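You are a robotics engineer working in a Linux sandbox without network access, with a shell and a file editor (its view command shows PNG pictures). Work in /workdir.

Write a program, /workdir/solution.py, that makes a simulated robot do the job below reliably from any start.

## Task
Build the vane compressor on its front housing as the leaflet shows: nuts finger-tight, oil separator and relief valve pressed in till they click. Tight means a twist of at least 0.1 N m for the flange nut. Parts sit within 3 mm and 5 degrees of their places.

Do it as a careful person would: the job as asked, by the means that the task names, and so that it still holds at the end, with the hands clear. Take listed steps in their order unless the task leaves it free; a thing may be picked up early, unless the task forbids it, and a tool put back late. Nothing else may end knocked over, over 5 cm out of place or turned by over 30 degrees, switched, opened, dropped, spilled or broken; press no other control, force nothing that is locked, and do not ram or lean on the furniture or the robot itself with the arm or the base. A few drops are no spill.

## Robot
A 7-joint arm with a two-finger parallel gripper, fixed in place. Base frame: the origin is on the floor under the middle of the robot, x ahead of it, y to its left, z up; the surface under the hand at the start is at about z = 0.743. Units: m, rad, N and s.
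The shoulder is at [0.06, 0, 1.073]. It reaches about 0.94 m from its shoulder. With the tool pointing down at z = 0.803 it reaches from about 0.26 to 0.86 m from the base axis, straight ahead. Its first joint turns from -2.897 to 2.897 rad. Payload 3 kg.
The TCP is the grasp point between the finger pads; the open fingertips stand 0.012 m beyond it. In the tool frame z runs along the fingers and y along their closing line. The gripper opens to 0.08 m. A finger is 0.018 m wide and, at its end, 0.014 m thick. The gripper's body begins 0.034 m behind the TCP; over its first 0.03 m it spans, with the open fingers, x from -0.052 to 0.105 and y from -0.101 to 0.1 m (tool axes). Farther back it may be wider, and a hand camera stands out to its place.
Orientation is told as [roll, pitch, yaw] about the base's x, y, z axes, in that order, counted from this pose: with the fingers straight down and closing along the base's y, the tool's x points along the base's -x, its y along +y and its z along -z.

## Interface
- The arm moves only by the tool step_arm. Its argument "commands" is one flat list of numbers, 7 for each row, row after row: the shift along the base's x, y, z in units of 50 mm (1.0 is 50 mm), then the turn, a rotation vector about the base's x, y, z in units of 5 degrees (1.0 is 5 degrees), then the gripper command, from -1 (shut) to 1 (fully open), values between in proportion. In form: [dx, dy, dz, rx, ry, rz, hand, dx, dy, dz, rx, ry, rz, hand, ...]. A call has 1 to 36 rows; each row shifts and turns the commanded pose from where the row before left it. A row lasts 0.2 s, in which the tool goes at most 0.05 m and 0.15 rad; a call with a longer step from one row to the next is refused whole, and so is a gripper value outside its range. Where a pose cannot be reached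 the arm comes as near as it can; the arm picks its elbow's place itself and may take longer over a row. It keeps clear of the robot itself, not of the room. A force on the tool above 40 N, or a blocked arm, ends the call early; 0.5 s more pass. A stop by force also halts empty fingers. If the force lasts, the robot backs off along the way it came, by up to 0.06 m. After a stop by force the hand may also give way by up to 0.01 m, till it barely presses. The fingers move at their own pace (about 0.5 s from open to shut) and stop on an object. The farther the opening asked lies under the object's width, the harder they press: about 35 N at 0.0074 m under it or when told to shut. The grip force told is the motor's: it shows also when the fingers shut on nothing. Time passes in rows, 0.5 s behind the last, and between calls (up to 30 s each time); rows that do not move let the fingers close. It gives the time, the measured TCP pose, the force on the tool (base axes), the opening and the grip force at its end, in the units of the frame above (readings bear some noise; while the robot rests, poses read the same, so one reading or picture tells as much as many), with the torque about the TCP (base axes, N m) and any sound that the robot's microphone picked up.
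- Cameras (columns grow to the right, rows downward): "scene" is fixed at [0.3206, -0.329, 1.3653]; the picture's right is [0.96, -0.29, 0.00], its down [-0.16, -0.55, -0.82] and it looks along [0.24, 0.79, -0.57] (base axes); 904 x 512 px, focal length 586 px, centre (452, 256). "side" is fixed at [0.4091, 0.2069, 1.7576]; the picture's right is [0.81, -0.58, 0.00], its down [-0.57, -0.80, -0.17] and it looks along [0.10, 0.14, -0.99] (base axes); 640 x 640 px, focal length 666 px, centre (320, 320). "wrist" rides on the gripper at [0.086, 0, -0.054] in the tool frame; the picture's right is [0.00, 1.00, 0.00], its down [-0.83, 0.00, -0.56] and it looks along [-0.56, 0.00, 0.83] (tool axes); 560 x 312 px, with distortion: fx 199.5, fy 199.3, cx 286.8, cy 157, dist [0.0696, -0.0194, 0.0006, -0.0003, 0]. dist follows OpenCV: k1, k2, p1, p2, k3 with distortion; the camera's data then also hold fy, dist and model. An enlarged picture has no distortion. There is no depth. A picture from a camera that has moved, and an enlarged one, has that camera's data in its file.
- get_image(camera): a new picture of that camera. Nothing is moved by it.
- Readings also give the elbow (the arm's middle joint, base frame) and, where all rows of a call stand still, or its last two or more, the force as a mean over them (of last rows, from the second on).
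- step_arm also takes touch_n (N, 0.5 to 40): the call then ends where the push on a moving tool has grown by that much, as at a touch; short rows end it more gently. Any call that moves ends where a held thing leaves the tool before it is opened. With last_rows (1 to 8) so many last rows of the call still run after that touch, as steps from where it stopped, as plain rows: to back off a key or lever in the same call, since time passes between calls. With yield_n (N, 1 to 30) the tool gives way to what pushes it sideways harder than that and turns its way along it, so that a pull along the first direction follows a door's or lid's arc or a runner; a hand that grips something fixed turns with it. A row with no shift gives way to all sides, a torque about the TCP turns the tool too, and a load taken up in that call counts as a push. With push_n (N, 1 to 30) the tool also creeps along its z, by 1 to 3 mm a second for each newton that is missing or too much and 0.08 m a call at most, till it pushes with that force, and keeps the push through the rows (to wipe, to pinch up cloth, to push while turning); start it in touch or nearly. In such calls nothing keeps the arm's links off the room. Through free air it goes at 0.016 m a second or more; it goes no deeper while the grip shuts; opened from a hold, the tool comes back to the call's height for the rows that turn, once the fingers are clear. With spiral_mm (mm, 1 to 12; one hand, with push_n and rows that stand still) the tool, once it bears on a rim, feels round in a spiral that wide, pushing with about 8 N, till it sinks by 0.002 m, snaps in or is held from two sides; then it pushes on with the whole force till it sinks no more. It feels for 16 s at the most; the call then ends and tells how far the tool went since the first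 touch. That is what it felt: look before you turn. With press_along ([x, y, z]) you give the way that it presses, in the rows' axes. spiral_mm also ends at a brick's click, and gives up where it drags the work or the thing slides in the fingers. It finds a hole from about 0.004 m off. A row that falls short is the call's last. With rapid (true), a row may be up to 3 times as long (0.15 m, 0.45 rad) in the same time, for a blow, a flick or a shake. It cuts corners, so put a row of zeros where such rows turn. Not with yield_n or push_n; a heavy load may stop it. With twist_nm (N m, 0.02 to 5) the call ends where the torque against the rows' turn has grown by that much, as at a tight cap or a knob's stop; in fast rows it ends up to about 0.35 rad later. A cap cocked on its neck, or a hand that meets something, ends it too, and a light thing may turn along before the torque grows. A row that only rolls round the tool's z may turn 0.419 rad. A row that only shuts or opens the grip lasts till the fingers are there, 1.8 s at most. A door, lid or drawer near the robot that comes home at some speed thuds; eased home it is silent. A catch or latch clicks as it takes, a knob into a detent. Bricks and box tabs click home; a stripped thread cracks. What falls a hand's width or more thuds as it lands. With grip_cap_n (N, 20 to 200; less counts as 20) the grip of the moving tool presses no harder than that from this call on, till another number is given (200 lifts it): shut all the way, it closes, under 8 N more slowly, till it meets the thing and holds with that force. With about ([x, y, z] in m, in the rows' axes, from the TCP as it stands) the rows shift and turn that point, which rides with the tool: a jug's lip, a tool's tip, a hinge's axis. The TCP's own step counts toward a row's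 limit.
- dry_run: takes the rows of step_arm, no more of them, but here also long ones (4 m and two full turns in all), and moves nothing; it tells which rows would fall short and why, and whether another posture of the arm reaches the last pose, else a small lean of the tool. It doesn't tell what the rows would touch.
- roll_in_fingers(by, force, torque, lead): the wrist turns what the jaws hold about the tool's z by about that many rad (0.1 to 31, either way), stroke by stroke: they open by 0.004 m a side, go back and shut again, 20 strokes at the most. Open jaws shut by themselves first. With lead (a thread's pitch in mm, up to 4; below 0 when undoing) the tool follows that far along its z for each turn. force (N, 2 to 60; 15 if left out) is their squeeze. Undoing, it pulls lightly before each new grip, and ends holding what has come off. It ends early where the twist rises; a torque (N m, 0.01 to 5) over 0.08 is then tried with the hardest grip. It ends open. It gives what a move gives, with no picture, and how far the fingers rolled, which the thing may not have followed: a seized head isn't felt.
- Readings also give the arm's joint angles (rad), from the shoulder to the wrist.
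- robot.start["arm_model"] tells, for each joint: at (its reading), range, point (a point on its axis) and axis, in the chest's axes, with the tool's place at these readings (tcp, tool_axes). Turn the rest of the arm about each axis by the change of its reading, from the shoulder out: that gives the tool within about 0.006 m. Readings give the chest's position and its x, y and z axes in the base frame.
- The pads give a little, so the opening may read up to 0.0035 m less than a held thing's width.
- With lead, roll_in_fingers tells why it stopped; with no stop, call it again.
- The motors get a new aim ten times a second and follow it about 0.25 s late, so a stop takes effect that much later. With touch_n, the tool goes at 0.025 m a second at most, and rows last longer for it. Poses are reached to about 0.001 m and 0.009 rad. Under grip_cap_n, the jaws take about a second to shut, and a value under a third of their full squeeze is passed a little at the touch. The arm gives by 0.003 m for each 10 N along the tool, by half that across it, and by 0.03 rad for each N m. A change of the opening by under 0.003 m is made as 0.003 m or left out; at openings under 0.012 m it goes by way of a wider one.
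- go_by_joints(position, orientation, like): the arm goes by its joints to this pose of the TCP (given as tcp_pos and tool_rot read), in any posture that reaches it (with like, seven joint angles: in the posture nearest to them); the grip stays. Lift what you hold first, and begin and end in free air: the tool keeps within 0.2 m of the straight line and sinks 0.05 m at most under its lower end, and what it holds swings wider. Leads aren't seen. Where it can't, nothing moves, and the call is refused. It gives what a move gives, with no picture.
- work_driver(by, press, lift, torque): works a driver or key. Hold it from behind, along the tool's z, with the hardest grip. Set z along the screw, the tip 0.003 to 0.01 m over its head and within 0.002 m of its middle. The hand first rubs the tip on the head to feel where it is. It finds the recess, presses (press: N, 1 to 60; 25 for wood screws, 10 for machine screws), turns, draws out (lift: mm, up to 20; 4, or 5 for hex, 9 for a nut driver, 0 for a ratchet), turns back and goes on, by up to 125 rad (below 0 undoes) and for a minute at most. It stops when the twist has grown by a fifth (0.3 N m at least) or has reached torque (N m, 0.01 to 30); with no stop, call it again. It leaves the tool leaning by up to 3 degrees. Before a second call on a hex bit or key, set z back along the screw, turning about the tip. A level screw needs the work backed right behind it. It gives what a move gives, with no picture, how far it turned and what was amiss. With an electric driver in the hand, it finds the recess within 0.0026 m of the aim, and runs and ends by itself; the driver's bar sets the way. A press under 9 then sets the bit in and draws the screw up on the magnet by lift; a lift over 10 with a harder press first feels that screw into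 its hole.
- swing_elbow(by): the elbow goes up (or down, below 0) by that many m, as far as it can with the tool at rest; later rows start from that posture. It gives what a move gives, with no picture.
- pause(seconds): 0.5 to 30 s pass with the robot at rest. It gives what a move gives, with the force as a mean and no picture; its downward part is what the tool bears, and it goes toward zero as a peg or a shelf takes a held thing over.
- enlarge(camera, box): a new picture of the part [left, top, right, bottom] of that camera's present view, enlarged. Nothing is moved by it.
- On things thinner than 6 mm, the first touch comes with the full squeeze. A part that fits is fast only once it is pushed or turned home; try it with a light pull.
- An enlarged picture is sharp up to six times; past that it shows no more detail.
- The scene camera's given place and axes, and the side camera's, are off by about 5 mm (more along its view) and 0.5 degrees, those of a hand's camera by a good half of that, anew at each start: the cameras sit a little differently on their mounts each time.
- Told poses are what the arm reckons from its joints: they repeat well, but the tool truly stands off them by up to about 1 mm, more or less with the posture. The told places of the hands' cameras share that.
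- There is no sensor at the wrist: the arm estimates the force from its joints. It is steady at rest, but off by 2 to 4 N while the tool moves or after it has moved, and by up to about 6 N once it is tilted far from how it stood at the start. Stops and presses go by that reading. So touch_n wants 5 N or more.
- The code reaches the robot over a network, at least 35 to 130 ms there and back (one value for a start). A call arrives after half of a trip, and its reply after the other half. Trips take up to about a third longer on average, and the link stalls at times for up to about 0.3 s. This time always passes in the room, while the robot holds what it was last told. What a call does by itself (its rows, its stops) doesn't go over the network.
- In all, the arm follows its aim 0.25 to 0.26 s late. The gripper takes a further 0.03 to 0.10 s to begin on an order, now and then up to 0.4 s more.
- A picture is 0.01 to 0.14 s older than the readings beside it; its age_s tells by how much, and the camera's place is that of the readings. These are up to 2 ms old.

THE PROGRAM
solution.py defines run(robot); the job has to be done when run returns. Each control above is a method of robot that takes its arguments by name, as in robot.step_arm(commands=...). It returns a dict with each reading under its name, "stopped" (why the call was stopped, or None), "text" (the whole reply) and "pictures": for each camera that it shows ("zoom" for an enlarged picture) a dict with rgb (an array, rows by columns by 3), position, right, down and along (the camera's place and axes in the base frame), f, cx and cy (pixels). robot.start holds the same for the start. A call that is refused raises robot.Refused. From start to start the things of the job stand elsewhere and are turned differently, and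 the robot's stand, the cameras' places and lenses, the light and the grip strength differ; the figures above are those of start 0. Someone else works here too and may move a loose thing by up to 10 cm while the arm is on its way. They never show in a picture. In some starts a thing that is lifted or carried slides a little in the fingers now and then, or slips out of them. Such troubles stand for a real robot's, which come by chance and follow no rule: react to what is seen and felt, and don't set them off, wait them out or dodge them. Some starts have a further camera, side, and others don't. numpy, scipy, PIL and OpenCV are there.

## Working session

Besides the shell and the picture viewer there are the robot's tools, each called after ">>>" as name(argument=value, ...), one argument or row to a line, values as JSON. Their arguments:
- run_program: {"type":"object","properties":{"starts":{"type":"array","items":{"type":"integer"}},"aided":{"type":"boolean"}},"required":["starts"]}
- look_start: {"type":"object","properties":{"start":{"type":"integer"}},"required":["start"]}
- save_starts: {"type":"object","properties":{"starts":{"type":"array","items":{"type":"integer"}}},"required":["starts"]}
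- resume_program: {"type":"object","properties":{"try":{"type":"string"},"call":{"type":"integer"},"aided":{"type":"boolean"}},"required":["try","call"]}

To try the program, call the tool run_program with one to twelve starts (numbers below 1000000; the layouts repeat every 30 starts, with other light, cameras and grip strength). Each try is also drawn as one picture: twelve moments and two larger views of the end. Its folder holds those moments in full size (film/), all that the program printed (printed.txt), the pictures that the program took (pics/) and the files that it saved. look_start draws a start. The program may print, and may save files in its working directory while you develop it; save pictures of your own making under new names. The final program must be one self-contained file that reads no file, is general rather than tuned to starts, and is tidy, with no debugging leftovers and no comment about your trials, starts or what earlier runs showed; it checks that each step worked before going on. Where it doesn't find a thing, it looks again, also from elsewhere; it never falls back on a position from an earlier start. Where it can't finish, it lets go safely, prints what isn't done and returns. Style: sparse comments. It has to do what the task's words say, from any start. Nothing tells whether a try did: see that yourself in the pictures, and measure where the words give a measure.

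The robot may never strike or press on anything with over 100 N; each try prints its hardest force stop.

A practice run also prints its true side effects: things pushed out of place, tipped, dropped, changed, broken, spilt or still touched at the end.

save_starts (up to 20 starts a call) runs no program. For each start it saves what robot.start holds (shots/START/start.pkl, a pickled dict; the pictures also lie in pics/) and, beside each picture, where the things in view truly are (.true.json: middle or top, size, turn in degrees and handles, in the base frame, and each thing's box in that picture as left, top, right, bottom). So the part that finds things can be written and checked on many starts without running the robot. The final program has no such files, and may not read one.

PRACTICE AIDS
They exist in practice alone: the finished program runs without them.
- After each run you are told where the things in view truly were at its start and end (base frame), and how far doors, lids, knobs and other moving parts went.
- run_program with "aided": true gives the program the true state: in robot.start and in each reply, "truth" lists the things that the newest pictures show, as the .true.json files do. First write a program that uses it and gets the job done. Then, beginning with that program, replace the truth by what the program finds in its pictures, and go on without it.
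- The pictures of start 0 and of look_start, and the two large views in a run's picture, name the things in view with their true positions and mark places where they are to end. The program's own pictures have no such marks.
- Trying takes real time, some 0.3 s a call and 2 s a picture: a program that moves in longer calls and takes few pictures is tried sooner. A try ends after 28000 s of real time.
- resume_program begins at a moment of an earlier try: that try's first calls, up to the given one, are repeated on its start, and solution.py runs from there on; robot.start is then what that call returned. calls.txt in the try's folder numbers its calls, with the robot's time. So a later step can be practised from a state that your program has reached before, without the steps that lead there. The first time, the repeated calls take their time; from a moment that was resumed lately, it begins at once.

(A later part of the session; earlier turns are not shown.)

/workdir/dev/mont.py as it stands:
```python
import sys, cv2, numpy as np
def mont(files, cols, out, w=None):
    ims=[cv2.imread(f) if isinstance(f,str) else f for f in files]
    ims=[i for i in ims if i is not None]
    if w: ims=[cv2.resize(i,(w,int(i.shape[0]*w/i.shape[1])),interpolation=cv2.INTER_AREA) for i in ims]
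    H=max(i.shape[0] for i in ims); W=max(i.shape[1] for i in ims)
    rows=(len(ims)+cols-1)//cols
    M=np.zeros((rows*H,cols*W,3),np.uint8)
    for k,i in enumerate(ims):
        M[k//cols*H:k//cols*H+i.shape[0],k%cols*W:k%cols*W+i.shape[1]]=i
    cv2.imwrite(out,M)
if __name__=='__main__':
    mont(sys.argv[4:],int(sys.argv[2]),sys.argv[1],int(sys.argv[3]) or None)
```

View /tmp/m1.png

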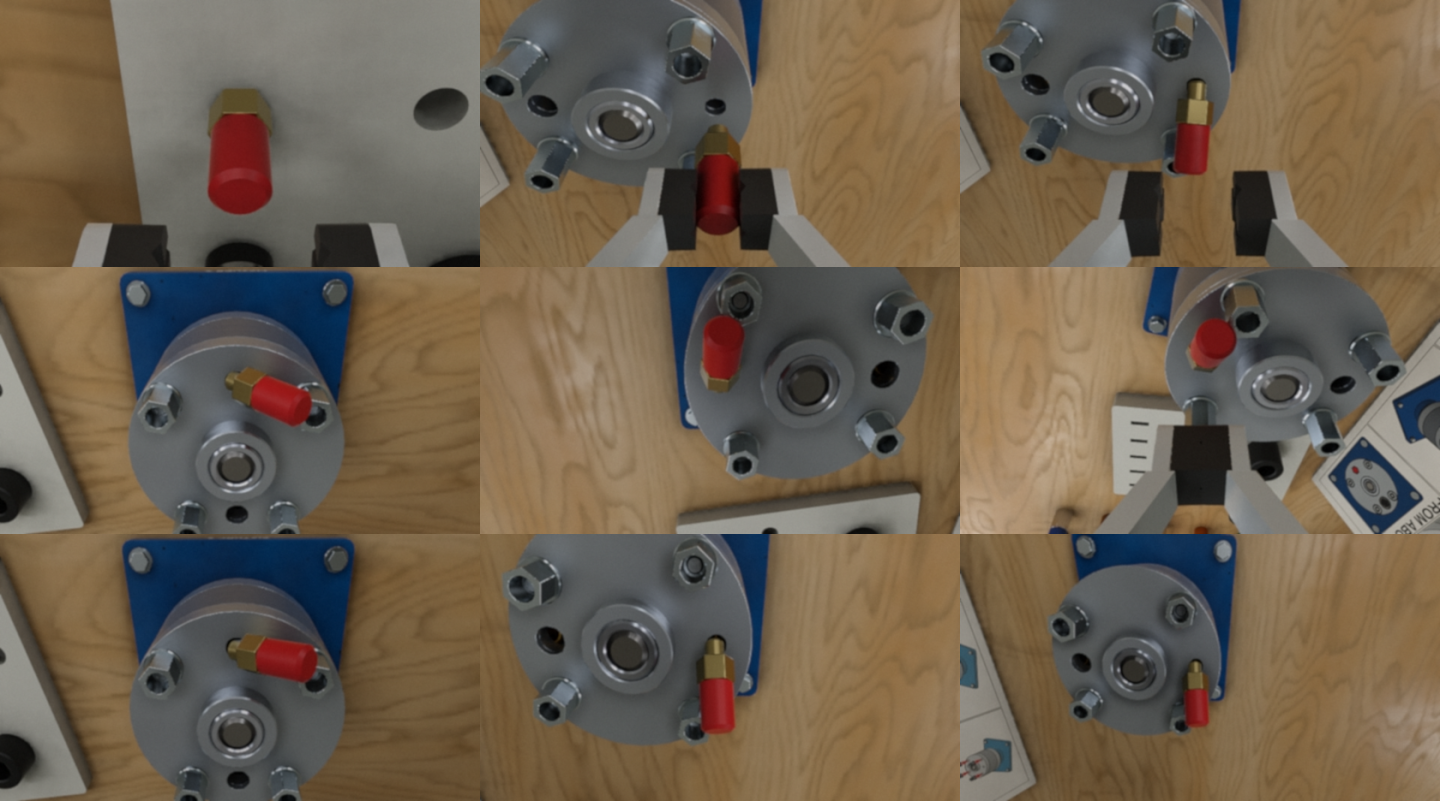

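View /tmp/m2.png

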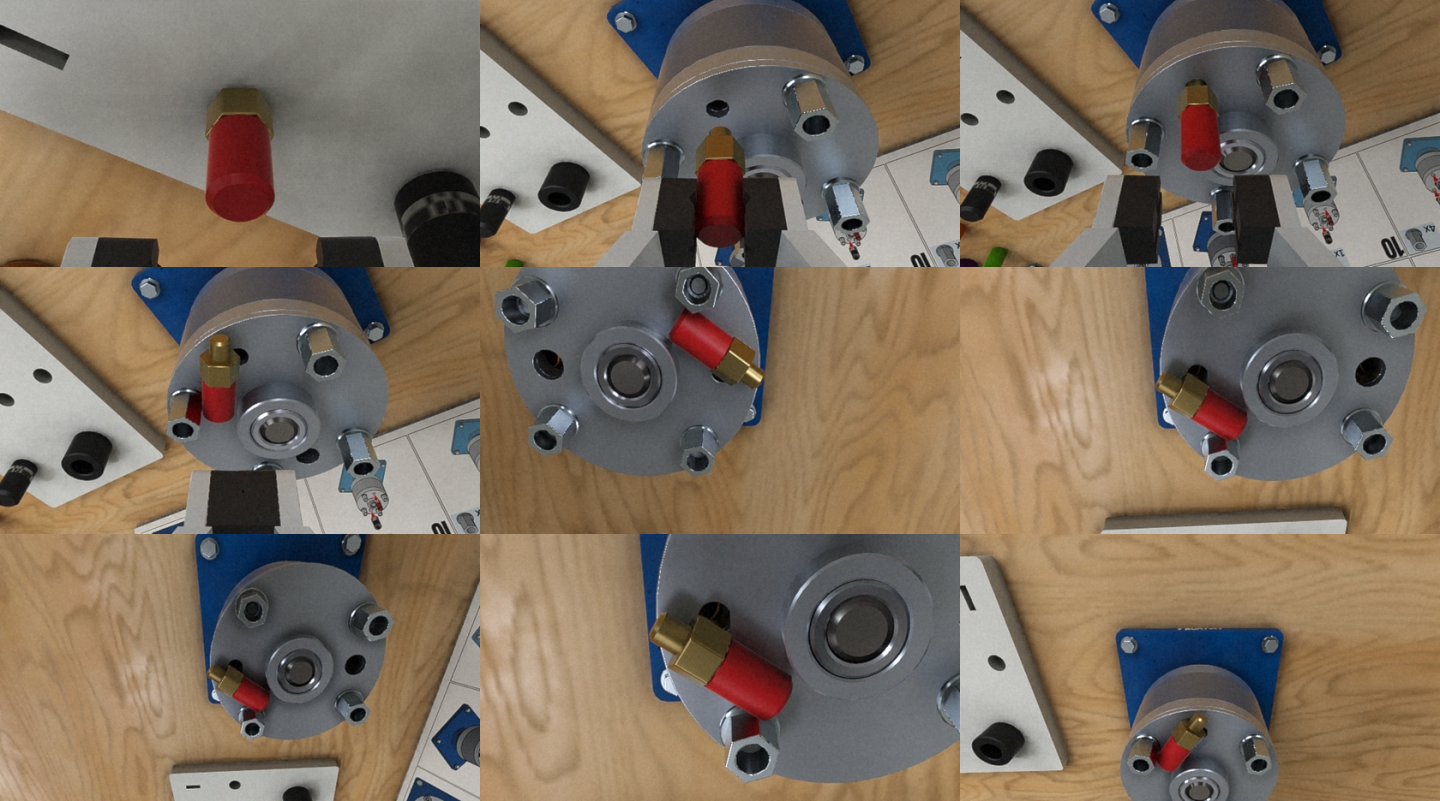

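```bash
cd /workdir; cat src/d_arm.py; cat dev/resume.py; cat dev/debug.py
```

```text
# ---------------------------------------------------------------- arm

DOWN = np.diag([-1.0, 1, -1, 1])
SHOULDER = np.array([60.0, 0, 1073])
UPPER_ARM, LOWER_ARM = 327, 393
WRIST_CAMERA = np.array([[0, -0.827, -0.562, 85], [1, 0, 0, 0], [0, -0.562, 0.827, -55], [0, 0, 0, 1]])
MID_TWIST, TWIST_RANGE = 0.8, 2.7
STIFFNESS = 3.4


class Setback(Exception):
    """A step went wrong and may be tried again."""


class Slipped(Setback):
    """The part is not where it should be."""


class Blocked(Setback):
    """The robot ended a move early."""


class Unfinished(Exception):
    """The job cannot go on."""


def tool_pose(point, yaw, lean=np.zeros(3)):
    return shift(*point) @ turn(lean) @ spin(yaw) @ DOWN


def posture(tool):
    """The tool's lean, the arm's azimuth and the wrist's twist against it."""
    lean = swing(-EZ, tool[:3, 2])
    azimuth = heading(apply(tool, -207 * EZ) - SHOULDER)
    yaw = heading(-(turn(-lean) @ tool)[:3, 0])
    return lean, azimuth, wrap(yaw - azimuth - MID_TWIST) + MID_TWIST


def wrist_of(tool, lean, azimuth):
    return apply(tool, -207 * EZ) - apply(turn(lean), polar(88, azimuth))


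def elbow_angles(wrist):
    """Seen from the wrist: how steeply the shoulder lies above it, and the elbow above the shoulder."""
    back = SHOULDER - wrist
    bend = np.arccos(np.clip((back @ back + LOWER_ARM ** 2 - UPPER_ARM ** 2) / (2 * LOWER_ARM * norm(back)), -1, 1))
    return np.arcsin(unit(back)[2]), bend


def forearm(tool):
    wrist = wrist_of(tool, *posture(tool)[:2])
    slope, bend = elbow_angles(wrist)
    return shift(*wrist) @ spin(heading(SHOULDER - wrist)) @ turn(-EY * (slope + 0.7 * bend))


def strain(tool):
    """0 where the arm is at ease, over 1 where it cannot hold the pose."""
    lean, azimuth, twist = posture(tool)
    wrist = wrist_of(tool, lean, azimuth)
    sideways, outward = abs(lean @ polar(1, azimuth)), lean @ polar(1, azimuth - np.pi / 2)
    return max(0, (norm(wrist - SHOULDER) - 674) / 40, (260 - norm((wrist - SHOULDER)[:2])) / 80,
               (outward + sum(elbow_angles(wrist)) - 1.67) / 0.55,
               (abs(twist - MID_TWIST) + 0.5 * sideways - TWIST_RANGE) / 0.3 + 1)


def glide(a, b, step, turn_step=0.13, eased=True):
    """Poses from a to b, turning the wrist the way that its joint allows."""
    (lean_a, *yaw_a), (lean_b, *yaw_b) = posture(a), posture(b)
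    yaw_a, yaw_b = sum(yaw_a), sum(yaw_b)
    need = max(norm(b[:3, 3] - a[:3, 3]) / step, (abs(yaw_b - yaw_a) + norm(lean_b - lean_a)) / turn_step)
    speeds = np.ones(max(1, int(np.ceil(need))))
    if eased and need > 0.6:
        speeds = np.r_[0.4, speeds, 0.3]
    return [tool_pose(a[:3, 3] + s * (b[:3, 3] - a[:3, 3]), yaw_a + s * (yaw_b - yaw_a),
                      lean_a + s * (lean_b - lean_a)) for s in np.cumsum(speeds) / speeds.sum()]


class Arm:
    """The robot's moves. aim is the commanded pose; grasp is the tool's pose in the frame of the held thing."""

    def __init__(self, robot, bench):
        self.robot, self.bench, self.reading = robot, bench, robot.start
        self.aim, self.opening = self.pose, self.gap
        self.camera = self.held = self.grasp = None
        self.held_gap = 0.0
        self.clicks = 0
        self.fell_short = False
        self.out_of_reach = []

    @property
    def pose(self):
        rotation = Rotation.from_euler('xyz', self.reading['tool_rot']).as_rotvec()
        return shift(*np.array(self.reading['tcp_pos']) * 1000) @ turn(rotation) @ DOWN

    @property
    def gap(self):
        return self.reading['finger_gap'] * 1000

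    @property
    def force(self):
        return np.array(self.reading['ft_force'])

    @property
    def cramped(self):
        return self.fell_short or abs(self.reading['joint angles'][2]) > (2 if self.held else 1.3)

    @property
    def load_pose(self):
        return self.pose @ inv(self.grasp)

    def is_off(self, goal, tolerance):
        return max(norm(self.pose[:3, 3] - goal[:3, 3]), 150 * norm(between(self.pose, goal))) > tolerance

    def rows(self, start, poses):
        hand = float(np.clip(self.opening / 40 - 1, -1, 1))
        return [float(v) for a, b in zip([start] + poses, poses)
                for v in (*(b[:3, 3] - a[:3, 3]) / 50, *between(a, b) / (5 * DEG), hand)]

    def can_follow(self, poses):
        if all(strain(p) < 0.2 and norm(posture(p)[0]) < 0.2 for p in poses):
            return True
        try:
            reply = self.robot.dry_run(commands=self.rows(self.aim, poses[::-max(2, len(poses) // 30 + 1)][::-1]))
        except self.robot.Refused:
            note('dry run refused')  #DBG
            return False
        if 'would fall short' in reply: note('dry', reply['text'][:200], desc(poses[-1]), np.array(posture(poses[-1])[0]), posture(poses[-1])[1:], strain(poses[-1]))  #DBG
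        return 'would fall short' not in reply

    def reaches(self, tool):
        if not self.can_follow(glide(self.aim, shift(z=40) @ tool, 40, 0.2, False) + [tool]):
            self.out_of_reach.append(tool)
        return not self.fails_at(tool)

    def fails_at(self, tool):
        return any(norm(tool[:3, 3] - p[:3, 3]) < 30 and norm(between(tool, p)) < 0.15 for p in self.out_of_reach)

    def take(self, reading):
        self.reading = reading
        self.clicks += any(sound in str(reading.get('heard')) for sound in ('click', 'snap'))
        if reading.get('heard'): note('heard', reading['heard'])  #DBG

    def follow(self, poses, **options):
        """Runs one row for each pose; True if a touch ended it."""
        for k in range(0, len(poses), 36):
            start, batch = self.aim, poses[k:k + 36]
            self.take(self.robot.step_arm(commands=self.rows(start, batch), **options))
            why = self.reading['stopped'] or ''
            if not why and self.is_off(batch[-1], 20):
                why, self.fell_short = 'the arm fell short', True
            touched = 'as was asked' in why
            if touched:
                way = unit(batch[-1][:3, 3] - start[:3, 3])
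                self.aim = shift(*way * (way @ (self.pose[:3, 3] - batch[-1][:3, 3]))) @ batch[-1]
            else:
                self.aim = self.pose if why else batch[-1]
            if self.held and ('left the tool' in why or self.gap < 0.4 * self.held_gap):
                raise Slipped(f'the {self.held.shape.name} slipped out of the fingers')
            if touched:
                return True
            if why:
                raise Blocked(why)
        return False

    def move(self, goal, step=40, **options):
        return self.follow(glide(self.aim, goal, step, eased=not options), **options)

    def nudge(self, vector, step=15, **options):
        return self.move(shift(*vector) @ self.aim, step, **options)

    def travel(self, goal, opening=None):
        """Goes up, across and down to the goal; the fingers take the new opening once they are up."""
        opening = self.opening if opening is None else opening
        if self.cramped:
            self.park()
        gap = self.gap if self.held else opening
        for ascent, rest in self.bench.routes(self.aim, goal, gap, self.held, self.grasp):
            if self.can_follow(ascent + rest):
                if opening != self.opening:
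                    self.follow(ascent)
                    self.opening, ascent = opening, []
                self.follow(ascent + rest)
                if self.is_off(goal, 3):
                    note('off course', (self.pose - goal)[:3, 3], between(self.pose, goal))  #DBG
                    self.aim = self.pose
                    self.move(goal, 15)
                return
        raise Setback('no free way for the arm')

    def park(self):
        """Takes the hand up and back, and gives a cramped arm an easy posture there."""
        azimuth, table, cramped = float(heading(self.aim[:3, 3])), self.bench.table, self.cramped
        point = polar(420, azimuth) + EZ * (table + 350)
        for goal in (shift(z=max(table + 240 - self.aim[2, 3], 0)) @ self.aim, tool_pose(point, azimuth)):
            with suppress(Blocked):
                self.move(goal, 25)
        if cramped:
            note('ODD unwinding', self.reading['joint angles'])  #DBG
            with suppress(self.robot.Refused):
                self.take(self.robot.go_by_joints(position=(point / 1000).tolist(), orientation=[0, 0, azimuth],
                                                  like=[azimuth, -0.6, 0, 2.5, 0, 1.2, 0]))
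            self.aim, self.fell_short = self.pose, False

    def settle(self, goal, point=np.zeros(3), tolerance=0.6, tries=4):
        """Steers till a point that rides with the tool is where the goal pose has it."""
        self.follow(glide(self.aim, goal, 12) + [goal])
        for k in range(tries):
            miss, twist = apply(goal, point) - apply(self.pose, point), between(self.pose, goal)
            twist *= norm(twist) > 0.009
            if norm(miss * [1, 1, 0.6]) < tolerance + 0.06 * k and not twist.any():
                break
            miss -= np.cross(twist, goal[:3, :3] @ point)
            self.aim = placed(turn(-0.8 * twist) @ self.aim, self.aim[:3, 3] - 0.75 * miss)
            self.follow([goal] * 2)
        note('  settled', k, apply(self.pose, point) - apply(goal, point), between(goal, self.pose) * 100)  #DBG

    def press(self, force):
        """Pushes down, giving way sideways, till the tool rests under the force or after a click; returns its pose."""
        bias, top, clicks = self.force * [1, 1, 0], self.pose[2, 3], self.clicks
        reached, still = self.pose, False
        for _ in range(16):
            load = self.force - bias
            note('  press', round(reached[2, 3] - top, 1), round(reached[2, 3] - self.aim[2, 3], 1), self.force, round(self.gap, 1))  #DBG
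            if still and (load[2] > force - 2 or self.clicks > clicks) or reached[2, 3] < top - 45:
                break
            down = np.clip((force - load[2]) / STIFFNESS, still, 5)
            step = np.append(np.clip(load[:2] * 0.12, -1, 1), -down)
            try:
                self.follow([shift(*step * share) @ self.aim for share in (0.35, 0.7, 1)])
            except Blocked:
                return min(reached, self.pose, key=lambda p: p[2, 3])
            reached, still = self.pose, reached[2, 3] - self.pose[2, 3] < 0.2
        self.move(placed(self.aim, self.pose[:3, 3]), 6)
        return reached

    def feel_in(self):
        with suppress(Blocked):
            self.follow([self.aim] * 2, push_n=8, spiral_mm=3, press_along=[0, 0, -1])
        note('spiral', self.reading['text'][-330:])  #DBG
        self.aim = self.pose

    def grip(self, opening):
        self.opening = opening
        self.follow([self.aim])

    def roll(self, angle, opening):
        """Sets the jaws, then turns about the tool's own axis."""
        self.opening = opening
        self.follow([self.aim @ spin(a) for a in np.linspace(0, angle, int(abs(angle) / 0.415) + 2)])

    def look(self, point, radius):
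        """A wrist picture of the ball round a point."""
        q = apply(inv(self.pose @ WRIST_CAMERA), point)
        ray = q[:2] / max(q[2], 20)
        spread = min(ray @ ray, 2)
        centre = ray * 199.5 * (1 + 0.07 * spread - 0.02 * spread ** 2) + [287, 157]
        half = np.clip(radius / max(q[2], 20) * 210, 26, 156) * np.array([560 / 312, 1])
        centre = np.clip(centre, half, [560, 312] - half)
        box = [int(round(v)) for v in (*centre - half, *centre + half)]
        picture = self.robot.enlarge(camera='wrist', box=box)['pictures']['zoom']
        self.camera = self.camera or Camera(picture)
        return View(picture, self.camera, fingers(self.pose, self.gap))
import sys, glob, base64, zlib
run, done = sys.argv[1], int(sys.argv[2]); last = int(sys.argv[3]) if len(sys.argv) > 3 else 99
d = glob.glob(f'/workdir/runs/{run}*')[0]
blob = base64.b64encode(zlib.compress(open(f'{d}/ck{done:02d}.pkl', 'rb').read())).decode()
print([l for l in open(d + '/printed.txt') if l.strip().endswith(f'checkpoint {done}')])
open('/tmp/ov.py', 'w').write(f"""
import base64 as _b64, zlib as _z
_ck = _pickle.loads(_z.decompress(_b64.b64decode('{blob}')))
STEPS = STEPS[:{last}]
_build = Builder.build
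def _resume(b):
    shapes = {{s.name: s for s in globals().values() if isinstance(s, Shape)}}
    for n, p, loose, sb in _ck['things']:
        t = Thing(shapes[n], np.array(p), loose); t.setbacks = sb; b.bench.things.append(t)
        if t.shape is HOUSING: b.survey.housing = t
        if t.shape is TRAY: b.survey.tray = t
        if t.shape is LEAFLET: b.survey.leaflet = t
    b.bench.table, b.bench.clutter = _ck['table'], np.array(_ck['clutter'], float).reshape(-1, 3)
    c = b.arm.camera = Camera.__new__(Camera); c.mount, c.gain = np.array(_ck['mount']), np.array(_ck['gain'])
    b.arm.aim, b.arm.opening, b.done = np.array(_ck['aim']), _ck['opening'], _ck['done']
    note('resumed', (b.arm.pose - b.arm.aim)[:3, 3])
    b.survey.take_stock = lambda: None
    _build(b)
Builder.build = _resume
""")


import time as _time, pickle as _pickle, traceback as _tb, os as _os
np.set_printoptions(suppress=True, linewidth=220, precision=2)
_t0 = _time.time(); _shown = [0]; _robot = [None]
def note(*a): print(f'[{_time.time() - _t0:.0f}s #{getattr(_robot[0], "_n", 0)}]', *a, flush=True)
def desc(p): return f"({p[0,3]:.1f},{p[1,3]:.1f},{p[2,3]:.1f}) yaw {heading(p[:,0])/DEG:.1f} tilt {tilt(p)/DEG:.1f}"
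def show(v, items, screens=(), text=''):
    im = np.clip(v.rgb[..., ::-1], 0, 255).astype(np.uint8).copy()
    raw = cv2.imencode('.png', np.clip(v.rgb / v.camera.gain + .5, 0, 255).astype(np.uint8))[1]
    for i, (shape, pose) in enumerate(items):
        e, s = v.features(shape, pose, list(screens) + (items[:i] if text == 'hover' else []))
        for u in v.trace(e, pose)[1]: cv2.circle(im, tuple(int(x) for x in np.clip(u * 16, -1e6, 1e6)), 7, [(0,255,0),(255,0,255),(255,255,0),(0,0,255)][i % 4], -1, cv2.LINE_AA, 4)
    _shown[0] += 1
    label = f'{_shown[0]} {text}'
    cv2.putText(im, label, (4, 18), 0, .6, (0,0,0), 3); cv2.putText(im, label, (4, 18), 0, .6, (0,255,255), 1)
    name = f'v{_shown[0]:03d}_{text.split()[0]}'
    cv2.imwrite(name + '.jpg', im)
    sc = lambda l: [(s.name, p) for s, p in l]
    _pickle.dump(dict(raw=raw, told=v.told, f=v.f, centre=v.centre, mount=v.camera.mount, gain=v.camera.gain, own=sc(v.screens), items=sc(items), screens=sc(screens)), open(name + '.pkl', 'wb'))
    print('        <', name)
def checkpoint(b):
    a = b.arm
    _pickle.dump(dict(things=[(t.shape.name, t.pose.tolist(), t.loose, t.setbacks) for t in b.bench.things], table=float(b.bench.table), clutter=b.bench.clutter.round().astype(int).tolist(),
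                      mount=a.camera.mount.tolist(), gain=a.camera.gain.tolist(), aim=a.aim.tolist(), opening=float(a.opening), done=b.done), open(f'ck{b.done:02d}.pkl', 'wb'))
    note('checkpoint', b.done, a.reading['joint angles'])
def after_step(b):
    checkpoint(b)
    if 'truth' not in b.arm.robot.start: return
    H = b.survey.housing.pose
    for t in b.arm.robot.get_image(camera='wrist')['truth']:
        q = apply(inv(H), np.array(t['centre']) * 1e3)
        if np.hypot(*q[:2]) < 60 and t['name'] == STEPS[b.done - 1][0].name: note('  TRUTH', t['name'], q.round(1), round(t['yaw'] - heading(H[:3, 0]) / DEG, 1), t['tilt'], np.array(t['foot_top_z']) * 1e3 - H[2, 3])
_run = run
def run(robot):
    _robot[0] = robot
    try: _run(robot)
    except Exception: print(_tb.format_exc())
    import resource; note('END'); note('ODD peak MB', resource.getrusage(0).ru_maxrss // 1024, 'cpu', round(_time.process_time()))
    print('\n' * 2500)
```

```bash
cd /workdir; for r in runs/034_start* runs/032_start* runs/031_start*; do echo "## $r"; sed -n '/===== relief/,/===== oil/p' $r/printed.txt | grep -v '^#' | grep -E 'plan|in hand|grasp now|led in|eased|pressed|press|sound|snap' | cut -c1-200; done 2>/dev/null | head -90
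```

```text
## runs/034_start42
[1453s #682] plan 0.89 Seat True part (262.3,20.7,-52.0) yaw 106.1 tilt 0.0 grasp (-0.6,-0.3,36.8) yaw 30.0 tilt 10.0 28 lean 10 strain 0.18
[1476s #691]   in hand 0.53 [0.   0.14 0.15]
[1494s #693]   led in 1.2 of 8.0 True [ 1.7 -1.   1.3] [ 0.27 -0.02]
[1494s #693]   press 0.0 0.0 [ 1.7 -1.   1.3] 12.9
[1499s #694]   press -0.9 4.1 [ 0.1 -3.   9.6] 12.9
[1504s #695]   press -2.2 6.4 [-0.5 -4.1 12.5] 12.9
[1510s #696]   press -2.9 8.5 [ 1.1 -3.1 16.3] 12.9
[1515s #697] heard snap
[1515s #697]   press -7.0 6.1 [ 1.1  0.1 13.3] 12.9
[1520s #698]   press -7.0 8.7 [ 0.  -1.1 16.6] 12.9
[1536s #706]   press 0.0 -0.8 [ 0.2 -0.2  0.9] 0.0
[1541s #707]   press 0.0 4.2 [-1.7 -2.6  9.1] 0.0
[1546s #708]   press 0.0 9.2 [-3.6 -5.7 17.7] 0.0
[1551s #709]   press -0.1 13.0 [-3.6 -4.7 23.8] 0.0
[1556s #710]   press -0.1 15.2 [-4.3 -5.4 27.1] 0.0
[1561s #711]   press -0.1 16.3 [-2.8 -4.7 28.2] 0.0
[1566s #712]   press -0.1 17.3 [-0.8 -3.4 29.1] 0.0
[1574s #713]   pressed to 0.1
## runs/034_start43
[1291s #610] plan 0.45 Seat True part (239.7,-30.4,-52.0) yaw 90.3 tilt 0.0 grasp (0.0,0.0,35.5) yaw 0.0 tilt 0.0 28 lean 0 strain 0
[1311s #619]   in hand 0.48 [0.   0.18 0.51]
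[1311s #619]   grasp now 0.70(1.7,0.1,-0.5)0.4deg
[1326s #621]   led in 0.7 of 8.0 True [ 1.3  0.9 -0.7] [ 1.06 -0.06]
[1326s #621]   press 0.0 0.0 [ 1.3  0.9 -0.7] 12.8
[1331s #622]   press 0.0 2.9 [-0.8  0.5  5.7] 12.8
[1336s #623]   press 0.0 3.9 [-1.6  0.3  7.6] 12.8
[1342s #624]   eased in 0.7
[1347s #626]   in hand 0.7 [ 0.    0.03 -0.27]
[1373s #630]   led in 0.9 of 8.0 True [ 1.1 -0.9  0.9] [ 0.15 -0.39]
[1373s #630]   press 0.0 0.0 [ 1.1 -0.9  0.9] 12.8
[1378s #631]   press 0.0 2.4 [-0.3 -1.1  4.6] 12.8
[1384s #632]   press 0.0 3.7 [-1.7 -1.4  8.8] 12.8
[1390s #633]   eased in 0.9
[1445s #634]   press 0.0 0.0 [ 3.  -0.5 -0.1] 12.6
[1451s #635]   press -1.1 3.9 [ 1.4 -2.2  7.9] 12.9
[1457s #636]   press -2.7 6.4 [ 0.7 -1.6 12.4] 12.9
[1463s #637]   press -3.2 8.8 [-0.8 -2.1 16.9] 12.9
[1469s #638] heard snap
[1469s #638]   press -7.1 6.4 [ 2.6  0.7 14.4] 12.9
[1475s #639]   press -7.1 8.6 [-1.1 -1.  19.1] 12.9
[1492s #645]   press 0.0 -0.6 [0.2 0.8 0.7] 0.0
[1497s #646]   press -0.2 4.2 [-1.3  1.3  9.7] 0.0
[1502s #647]   press -0.3 9.1 [-6.   0.4 19.7] 0.0
[1508s #648]   press -0.4 12.3 [-5.  -0.2 25.1] 0.0
[1514s #649]   press -0.4 14.0 [-6.2 -0.2 29.1] 0.0
[1521s #650]   pressed to -0.0
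## runs/034_start44
[1327s #608] plan 0.45 Seat True part (234.2,29.8,-52.0) yaw 93.0 tilt 0.0 grasp (0.0,0.0,35.5) yaw 0.0 tilt 0.0 28 lean 0 strain 0
[1347s #617]   in hand 0.46 [ 0.    0.21 -1.59]
[1347s #617]   grasp now 0.63(2.1,0.2,-2.8)0.7deg
[1372s #620]   led in 2.2 of 8.0 True [0.6 0.3 2.8] [-0.21  0.12]
[1372s #620]   press 0.0 0.0 [0.6 0.3 2.8] 12.9
[1378s #621]   press -1.0 4.0 [-1.2  0.8 10. ] 12.9
[1384s #622]   press -2.7 5.8 [-1.8  2.5 13. ] 12.9
[1392s #623] heard snap
[1392s #623]   press -6.5 4.7 [-1.   1.3 12.9] 12.9
[1399s #624]   press -6.5 7.4 [-0.6  2.4 17. ] 12.9
[1414s #630]   press 0.0 -0.5 [2.3 0.9 0.6] 0.0
[1421s #631]   press 0.1 4.6 [ 0.1  3.3 10.6] 0.0
[1427s #632]   press 0.0 9.5 [-4.4  3.8 21.1] 0.0
[1434s #633]   press -0.3 12.1 [-3.2  4.5 26.7] 0.0
[1441s #634]   press -0.3 13.4 [-4.9  2.8 29. ] 0.0
[1447s #635]   press -0.4 14.3 [-0.8  2.9 29.9] 0.0
[1457s #636]   pressed to 0.1
## runs/034_start66
[1331s #599] plan 0.45 Seat True part (248.0,-60.8,-52.0) yaw 84.0 tilt 0.0 grasp (0.0,0.0,35.5) yaw 0.0 tilt 0.0 28 lean 0 strain 0
[1350s #608]   in hand 0.5 [ 0.   -0.41  0.  ]
[1372s #611]   led in 1.7 of 8.0 True [-1.3  2.   2.5] [0.24 0.02]
[1372s #611]   press 0.0 0.0 [-1.3  2.   2.5] 12.8
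[1377s #612]   press -0.8 4.2 [-4.   2.1 10. ] 12.8
[1383s #613]   press -2.4 6.1 [-5.5  1.6 15.8] 12.8
[1389s #614]   press -2.8 7.6 [-4.6  0.5 17.4] 12.8
[1395s #615] heard snap
[1395s #615]   press -6.6 5.1 [-1.5  1.7 13.1] 12.8
[1401s #616]   press -6.6 7.7 [-3.6  1.8 18.4] 12.8
[1415s #622]   press 0.0 -0.2 [-0.2  0.8  0.5] 0.0
[1419s #623]   press -0.7 4.1 [-3.2  0.8  8.7] 0.0
[1425s #624]   press -0.7 9.1 [-7.  1. 19.] 0.0
[1431s #625]   press -0.7 12.6 [-6.3  1.4 26.2] 0.0
[1437s #626]   press -0.7 14.0 [-7.   1.2 28.2] 0.0
[1443s #627]   press -0.8 14.9 [-4.6  1.7 29.1] 0.0
[1450s #628]   pressed to -0.0
## runs/032_start36
## runs/032_start39
[1836s #722] plan 0.45 Seat True part (243.1,-48.6,-51.9) yaw 88.0 tilt 0.0 grasp (0.0,0.0,35.5) yaw 0.0 tilt 0.0 28 lean 0 strain 0
[1859s #732]   in hand 0.56 [0.   0.19 0.16]
[1882s #734]   led in 2.4 of 8.0 True [-0.4  2.   1.1] [-0.42  0.13]
[1882s #734]   press 0.0 0.0 [-0.4  2.   1.1] 12.8
[1889s #735]   press -0.4 4.6 [-2.5 -0.7  9.5] 12.8
```

```bash
cd /workdir; cat > dev/piclist.py <<'E'
import glob, sys, json
run, a, b = sys.argv[1], float(sys.argv[2]), float(sys.argv[3])
d = glob.glob(f'/workdir/runs/{run}*')[0]
calls=[l.split() for l in open(f'{d}/calls.txt')]
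enl=[c for c in calls if c[3] in('enlarge','get_image')]
pics=sorted(glob.glob(f'{d}/pics/*.png'), key=lambda p: int(p.split('/')[-1].split('_')[0]))
m={c[0]:p for c,p in zip(enl[::-1],pics[::-1])}
last=0; out=[]
for c in calls:
    t=float(c[1])
    if a<=t<=b: out.append(f"\n#{c[0]} t{t} PIC {m[c[0]].split('/')[-1][:-9]};" if c[0] in m else f"{'' if c[3]=='step_arm' else c[3]}{t-last:.1f}{' '.join(c[4:])}")
    last=t
print(' '.join(out))
E
python3 dev/piclist.py 037_start21 60 620; grep -v -E 'step_arm$|enlarge$|dry_run$' runs/037_start2[01]/calls.txt | head; python3 dev/piclist.py 037_start21 1205 1255
```

```text
dry_run7.6 1.9 
#33 t66.3 PIC 041; 
#34 t66.4 PIC 042; 4.2 
#36 t70.6 PIC 045; 
#37 t70.7 PIC 046; 2.4 
#39 t73.1 PIC 048; 
#40 t73.2 PIC 049; 3.9 
#42 t77.1 PIC 052; 
#43 t77.2 PIC 053; dry_run1.3 1.9 
#46 t80.5 PIC 056; 
#47 t80.6 PIC 057; dry_run1.1 2.2 
#50 t83.9 PIC 061; 
#51 t84.0 PIC 062; 2.8 
#53 t86.9 PIC 064; 
#54 t87.0 PIC 065; 2.7 
#56 t89.8 PIC 068; 
#57 t89.8 PIC 069; 2.7 
#59 t92.6 PIC 071; 
#60 t92.7 PIC 072; 2.3 
#62 t95.1 PIC 075; 
#63 t95.1 PIC 076; 2.8 
#65 t98.0 PIC 078; 
#66 t98.0 PIC 079; 3.0 
#68 t101.0 PIC 082; 
#69 t101.1 PIC 083; 3.5 
#71 t104.7 PIC 085; 
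#72 t104.7 PIC 086; 2.9 
#74 t107.6 PIC 089; 
#75 t107.7 PIC 090; dry_run16.5 dry_run0.1 7.8 
#79 t132.1 PIC 096; 0.9 1.6 0.9 1.0 0.9 1.6 dry_run0.1 7.8 2.0 
#89 t148.9 PIC 108; 1.7 1.0 1.7 1.2 0.7 1.0 1.6 
#97 t157.8 PIC 117; 2.4 1.4 1.2 1.2 1.1 1.2 1.1 1.2 1.1 1.2 1.2 1.5 1.6 
#111 t175.2 PIC 133; 1.7 7.2 
#114 t184.1 PIC 137; 2.1 2.0 0.9 1.0 0.9 1.7 7.8 0.7 
#123 t201.3 PIC 147; 1.5 1.0 6.1 1.0 1.5 
#129 t212.5 PIC 154; 0.9 2.6 
#132 t216.0 PIC 157; 1.0 2.1 1.0 1.0 1.6 5.1 0.8 
#140 t228.7 PIC 166; 1.8 1.0 0.9 1.0 0.9 1.3 1.2 
#148 t236.8 PIC 174; dry_run0.5 1.8 
#151 t239.2 PIC 177; 1.5 1.0 2.1 1.1 1.2 0.7 dry_run0.1 1.2 
#160 t248.3 PIC 187; 1.6 4.7 1.3 1.5 
#165 t257.6 PIC 193; dry_run4.4 0.7 3.3 
#169 t266.1 PIC 197; 1.0 1.9 1.0 1.0 0.9 1.6 1.6 
#177 t275.2 PIC 206; 
#178 t282.8 PIC 207; 4.1 
#180 t287.0 PIC 210; 6.0 4.5 
#183 t297.6 PIC 213; 0.9 2.0 1.1 1.0 0.9 1.6 5.2 
#191 t310.4 PIC 222; 1.5 2.9 1.3 1.6 2.5 1.8 1.5 1.4 3.6 
#201 t328.6 PIC 233; 2.2 1.6 0.9 1.6 0.9 1.6 7.8 
#209 t345.2 PIC 242; 1.0 1.9 1.0 1.0 1.5 5.0 
#216 t356.7 PIC 250; 1.5 0.9 1.0 3.0 1.2 1.6 2.5 2.0 1.6 1.4 3.5 
#228 t377.0 PIC 263; 2.2 1.6 1.0 1.5 1.0 1.5 8.0 
#236 t393.9 PIC 271; 0.9 2.0 0.9 1.0 0.9 1.6 5.0 
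#244 t406.3 PIC 280; 1.5 0.9 1.0 1.0 2.9 1.0 1.5 2.6 1.8 1.5 1.4 3.6 
#257 t427.0 PIC 294; 2.3 1.5 1.0 1.6 1.3 1.6 7.7 
#265 t444.1 PIC 303; 0.9 1.9 1.0 0.9 1.6 5.6 
#272 t456.1 PIC 310; 1.5 3.0 0.9 1.6 2.6 1.7 1.6 1.4 3.5 
#282 t474.0 PIC 321; 2.2 1.6 1.0 1.5 0.8 1.6 7.3 
#290 t490.1 PIC 329; 0.9 2.0 0.9 1.0 1.5 5.7 
#297 t502.1 PIC 337; 1.5 1.0 0.9 3.0 1.3 1.5 2.8 1.8 1.6 1.4 3.5 
#309 t522.5 PIC 350; 2.2 1.6 0.9 1.6 1.0 1.5 4.1 
#317 t535.5 PIC 358; 0.8 2.0 0.9 1.0 1.6 7.6 
#324 t549.5 PIC 365; 1.7 3.2 1.0 1.5 
#329 t557.0 PIC 371; dry_run3.7 dry_run0.1 dry_run0.1 0.7 4.2 
#335 t565.8 PIC 377; 0.9 1.9 1.0 1.0 1.5 dry_run0.4 5.8 
#343 t578.4 PIC 385; 1.7 3.0 0.9 1.6 
#348 t585.7 PIC 391; dry_run1.4 dry_run0.1 0.8 4.9 
#353 t593.0 PIC 396; 2.0 1.5 1.0 1.0 0.9 1.6 4.9 
#361 t606.0 PIC 404; 1.6 1.0 1.0 0.9 2.2 1.2 1.1 1.2 1.2 1.1 1.2
runs/037_start20/calls.txt:23 50.3 s go_by_joints
runs/037_start21/calls.txt:805 1362.3 s go_by_joints
7.8 
#694 t1208.7 PIC 750; 0.9 1.7 1.0 0.9 1.6 5.0 
#701 t1219.9 PIC 757; 1.6 1.8 1.2 1.1 0.8 1.1 1.2 1.2 1.1 1.2 1.1 1.4 1.4 1.5 
#716 t1237.7 PIC 773; 1.8 1.3 1.1 1.2 1.2 1.1 1.2 1.5 1.6 
#726 t1249.7 PIC 783; 1.6
```

```bash
cd /workdir/dev; P=../runs/037_start21/pics; PYTHONPATH=.:$PYTHONPATH python3 mont.py /tmp/m2.png 4 400 $(for k in 157 166 174 177 187 193 197 206 210 213 222 242 250 280 310 337 365 371 391 404; do echo $P/${k}_zoom.png; done)
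```

```text
(no output)
```

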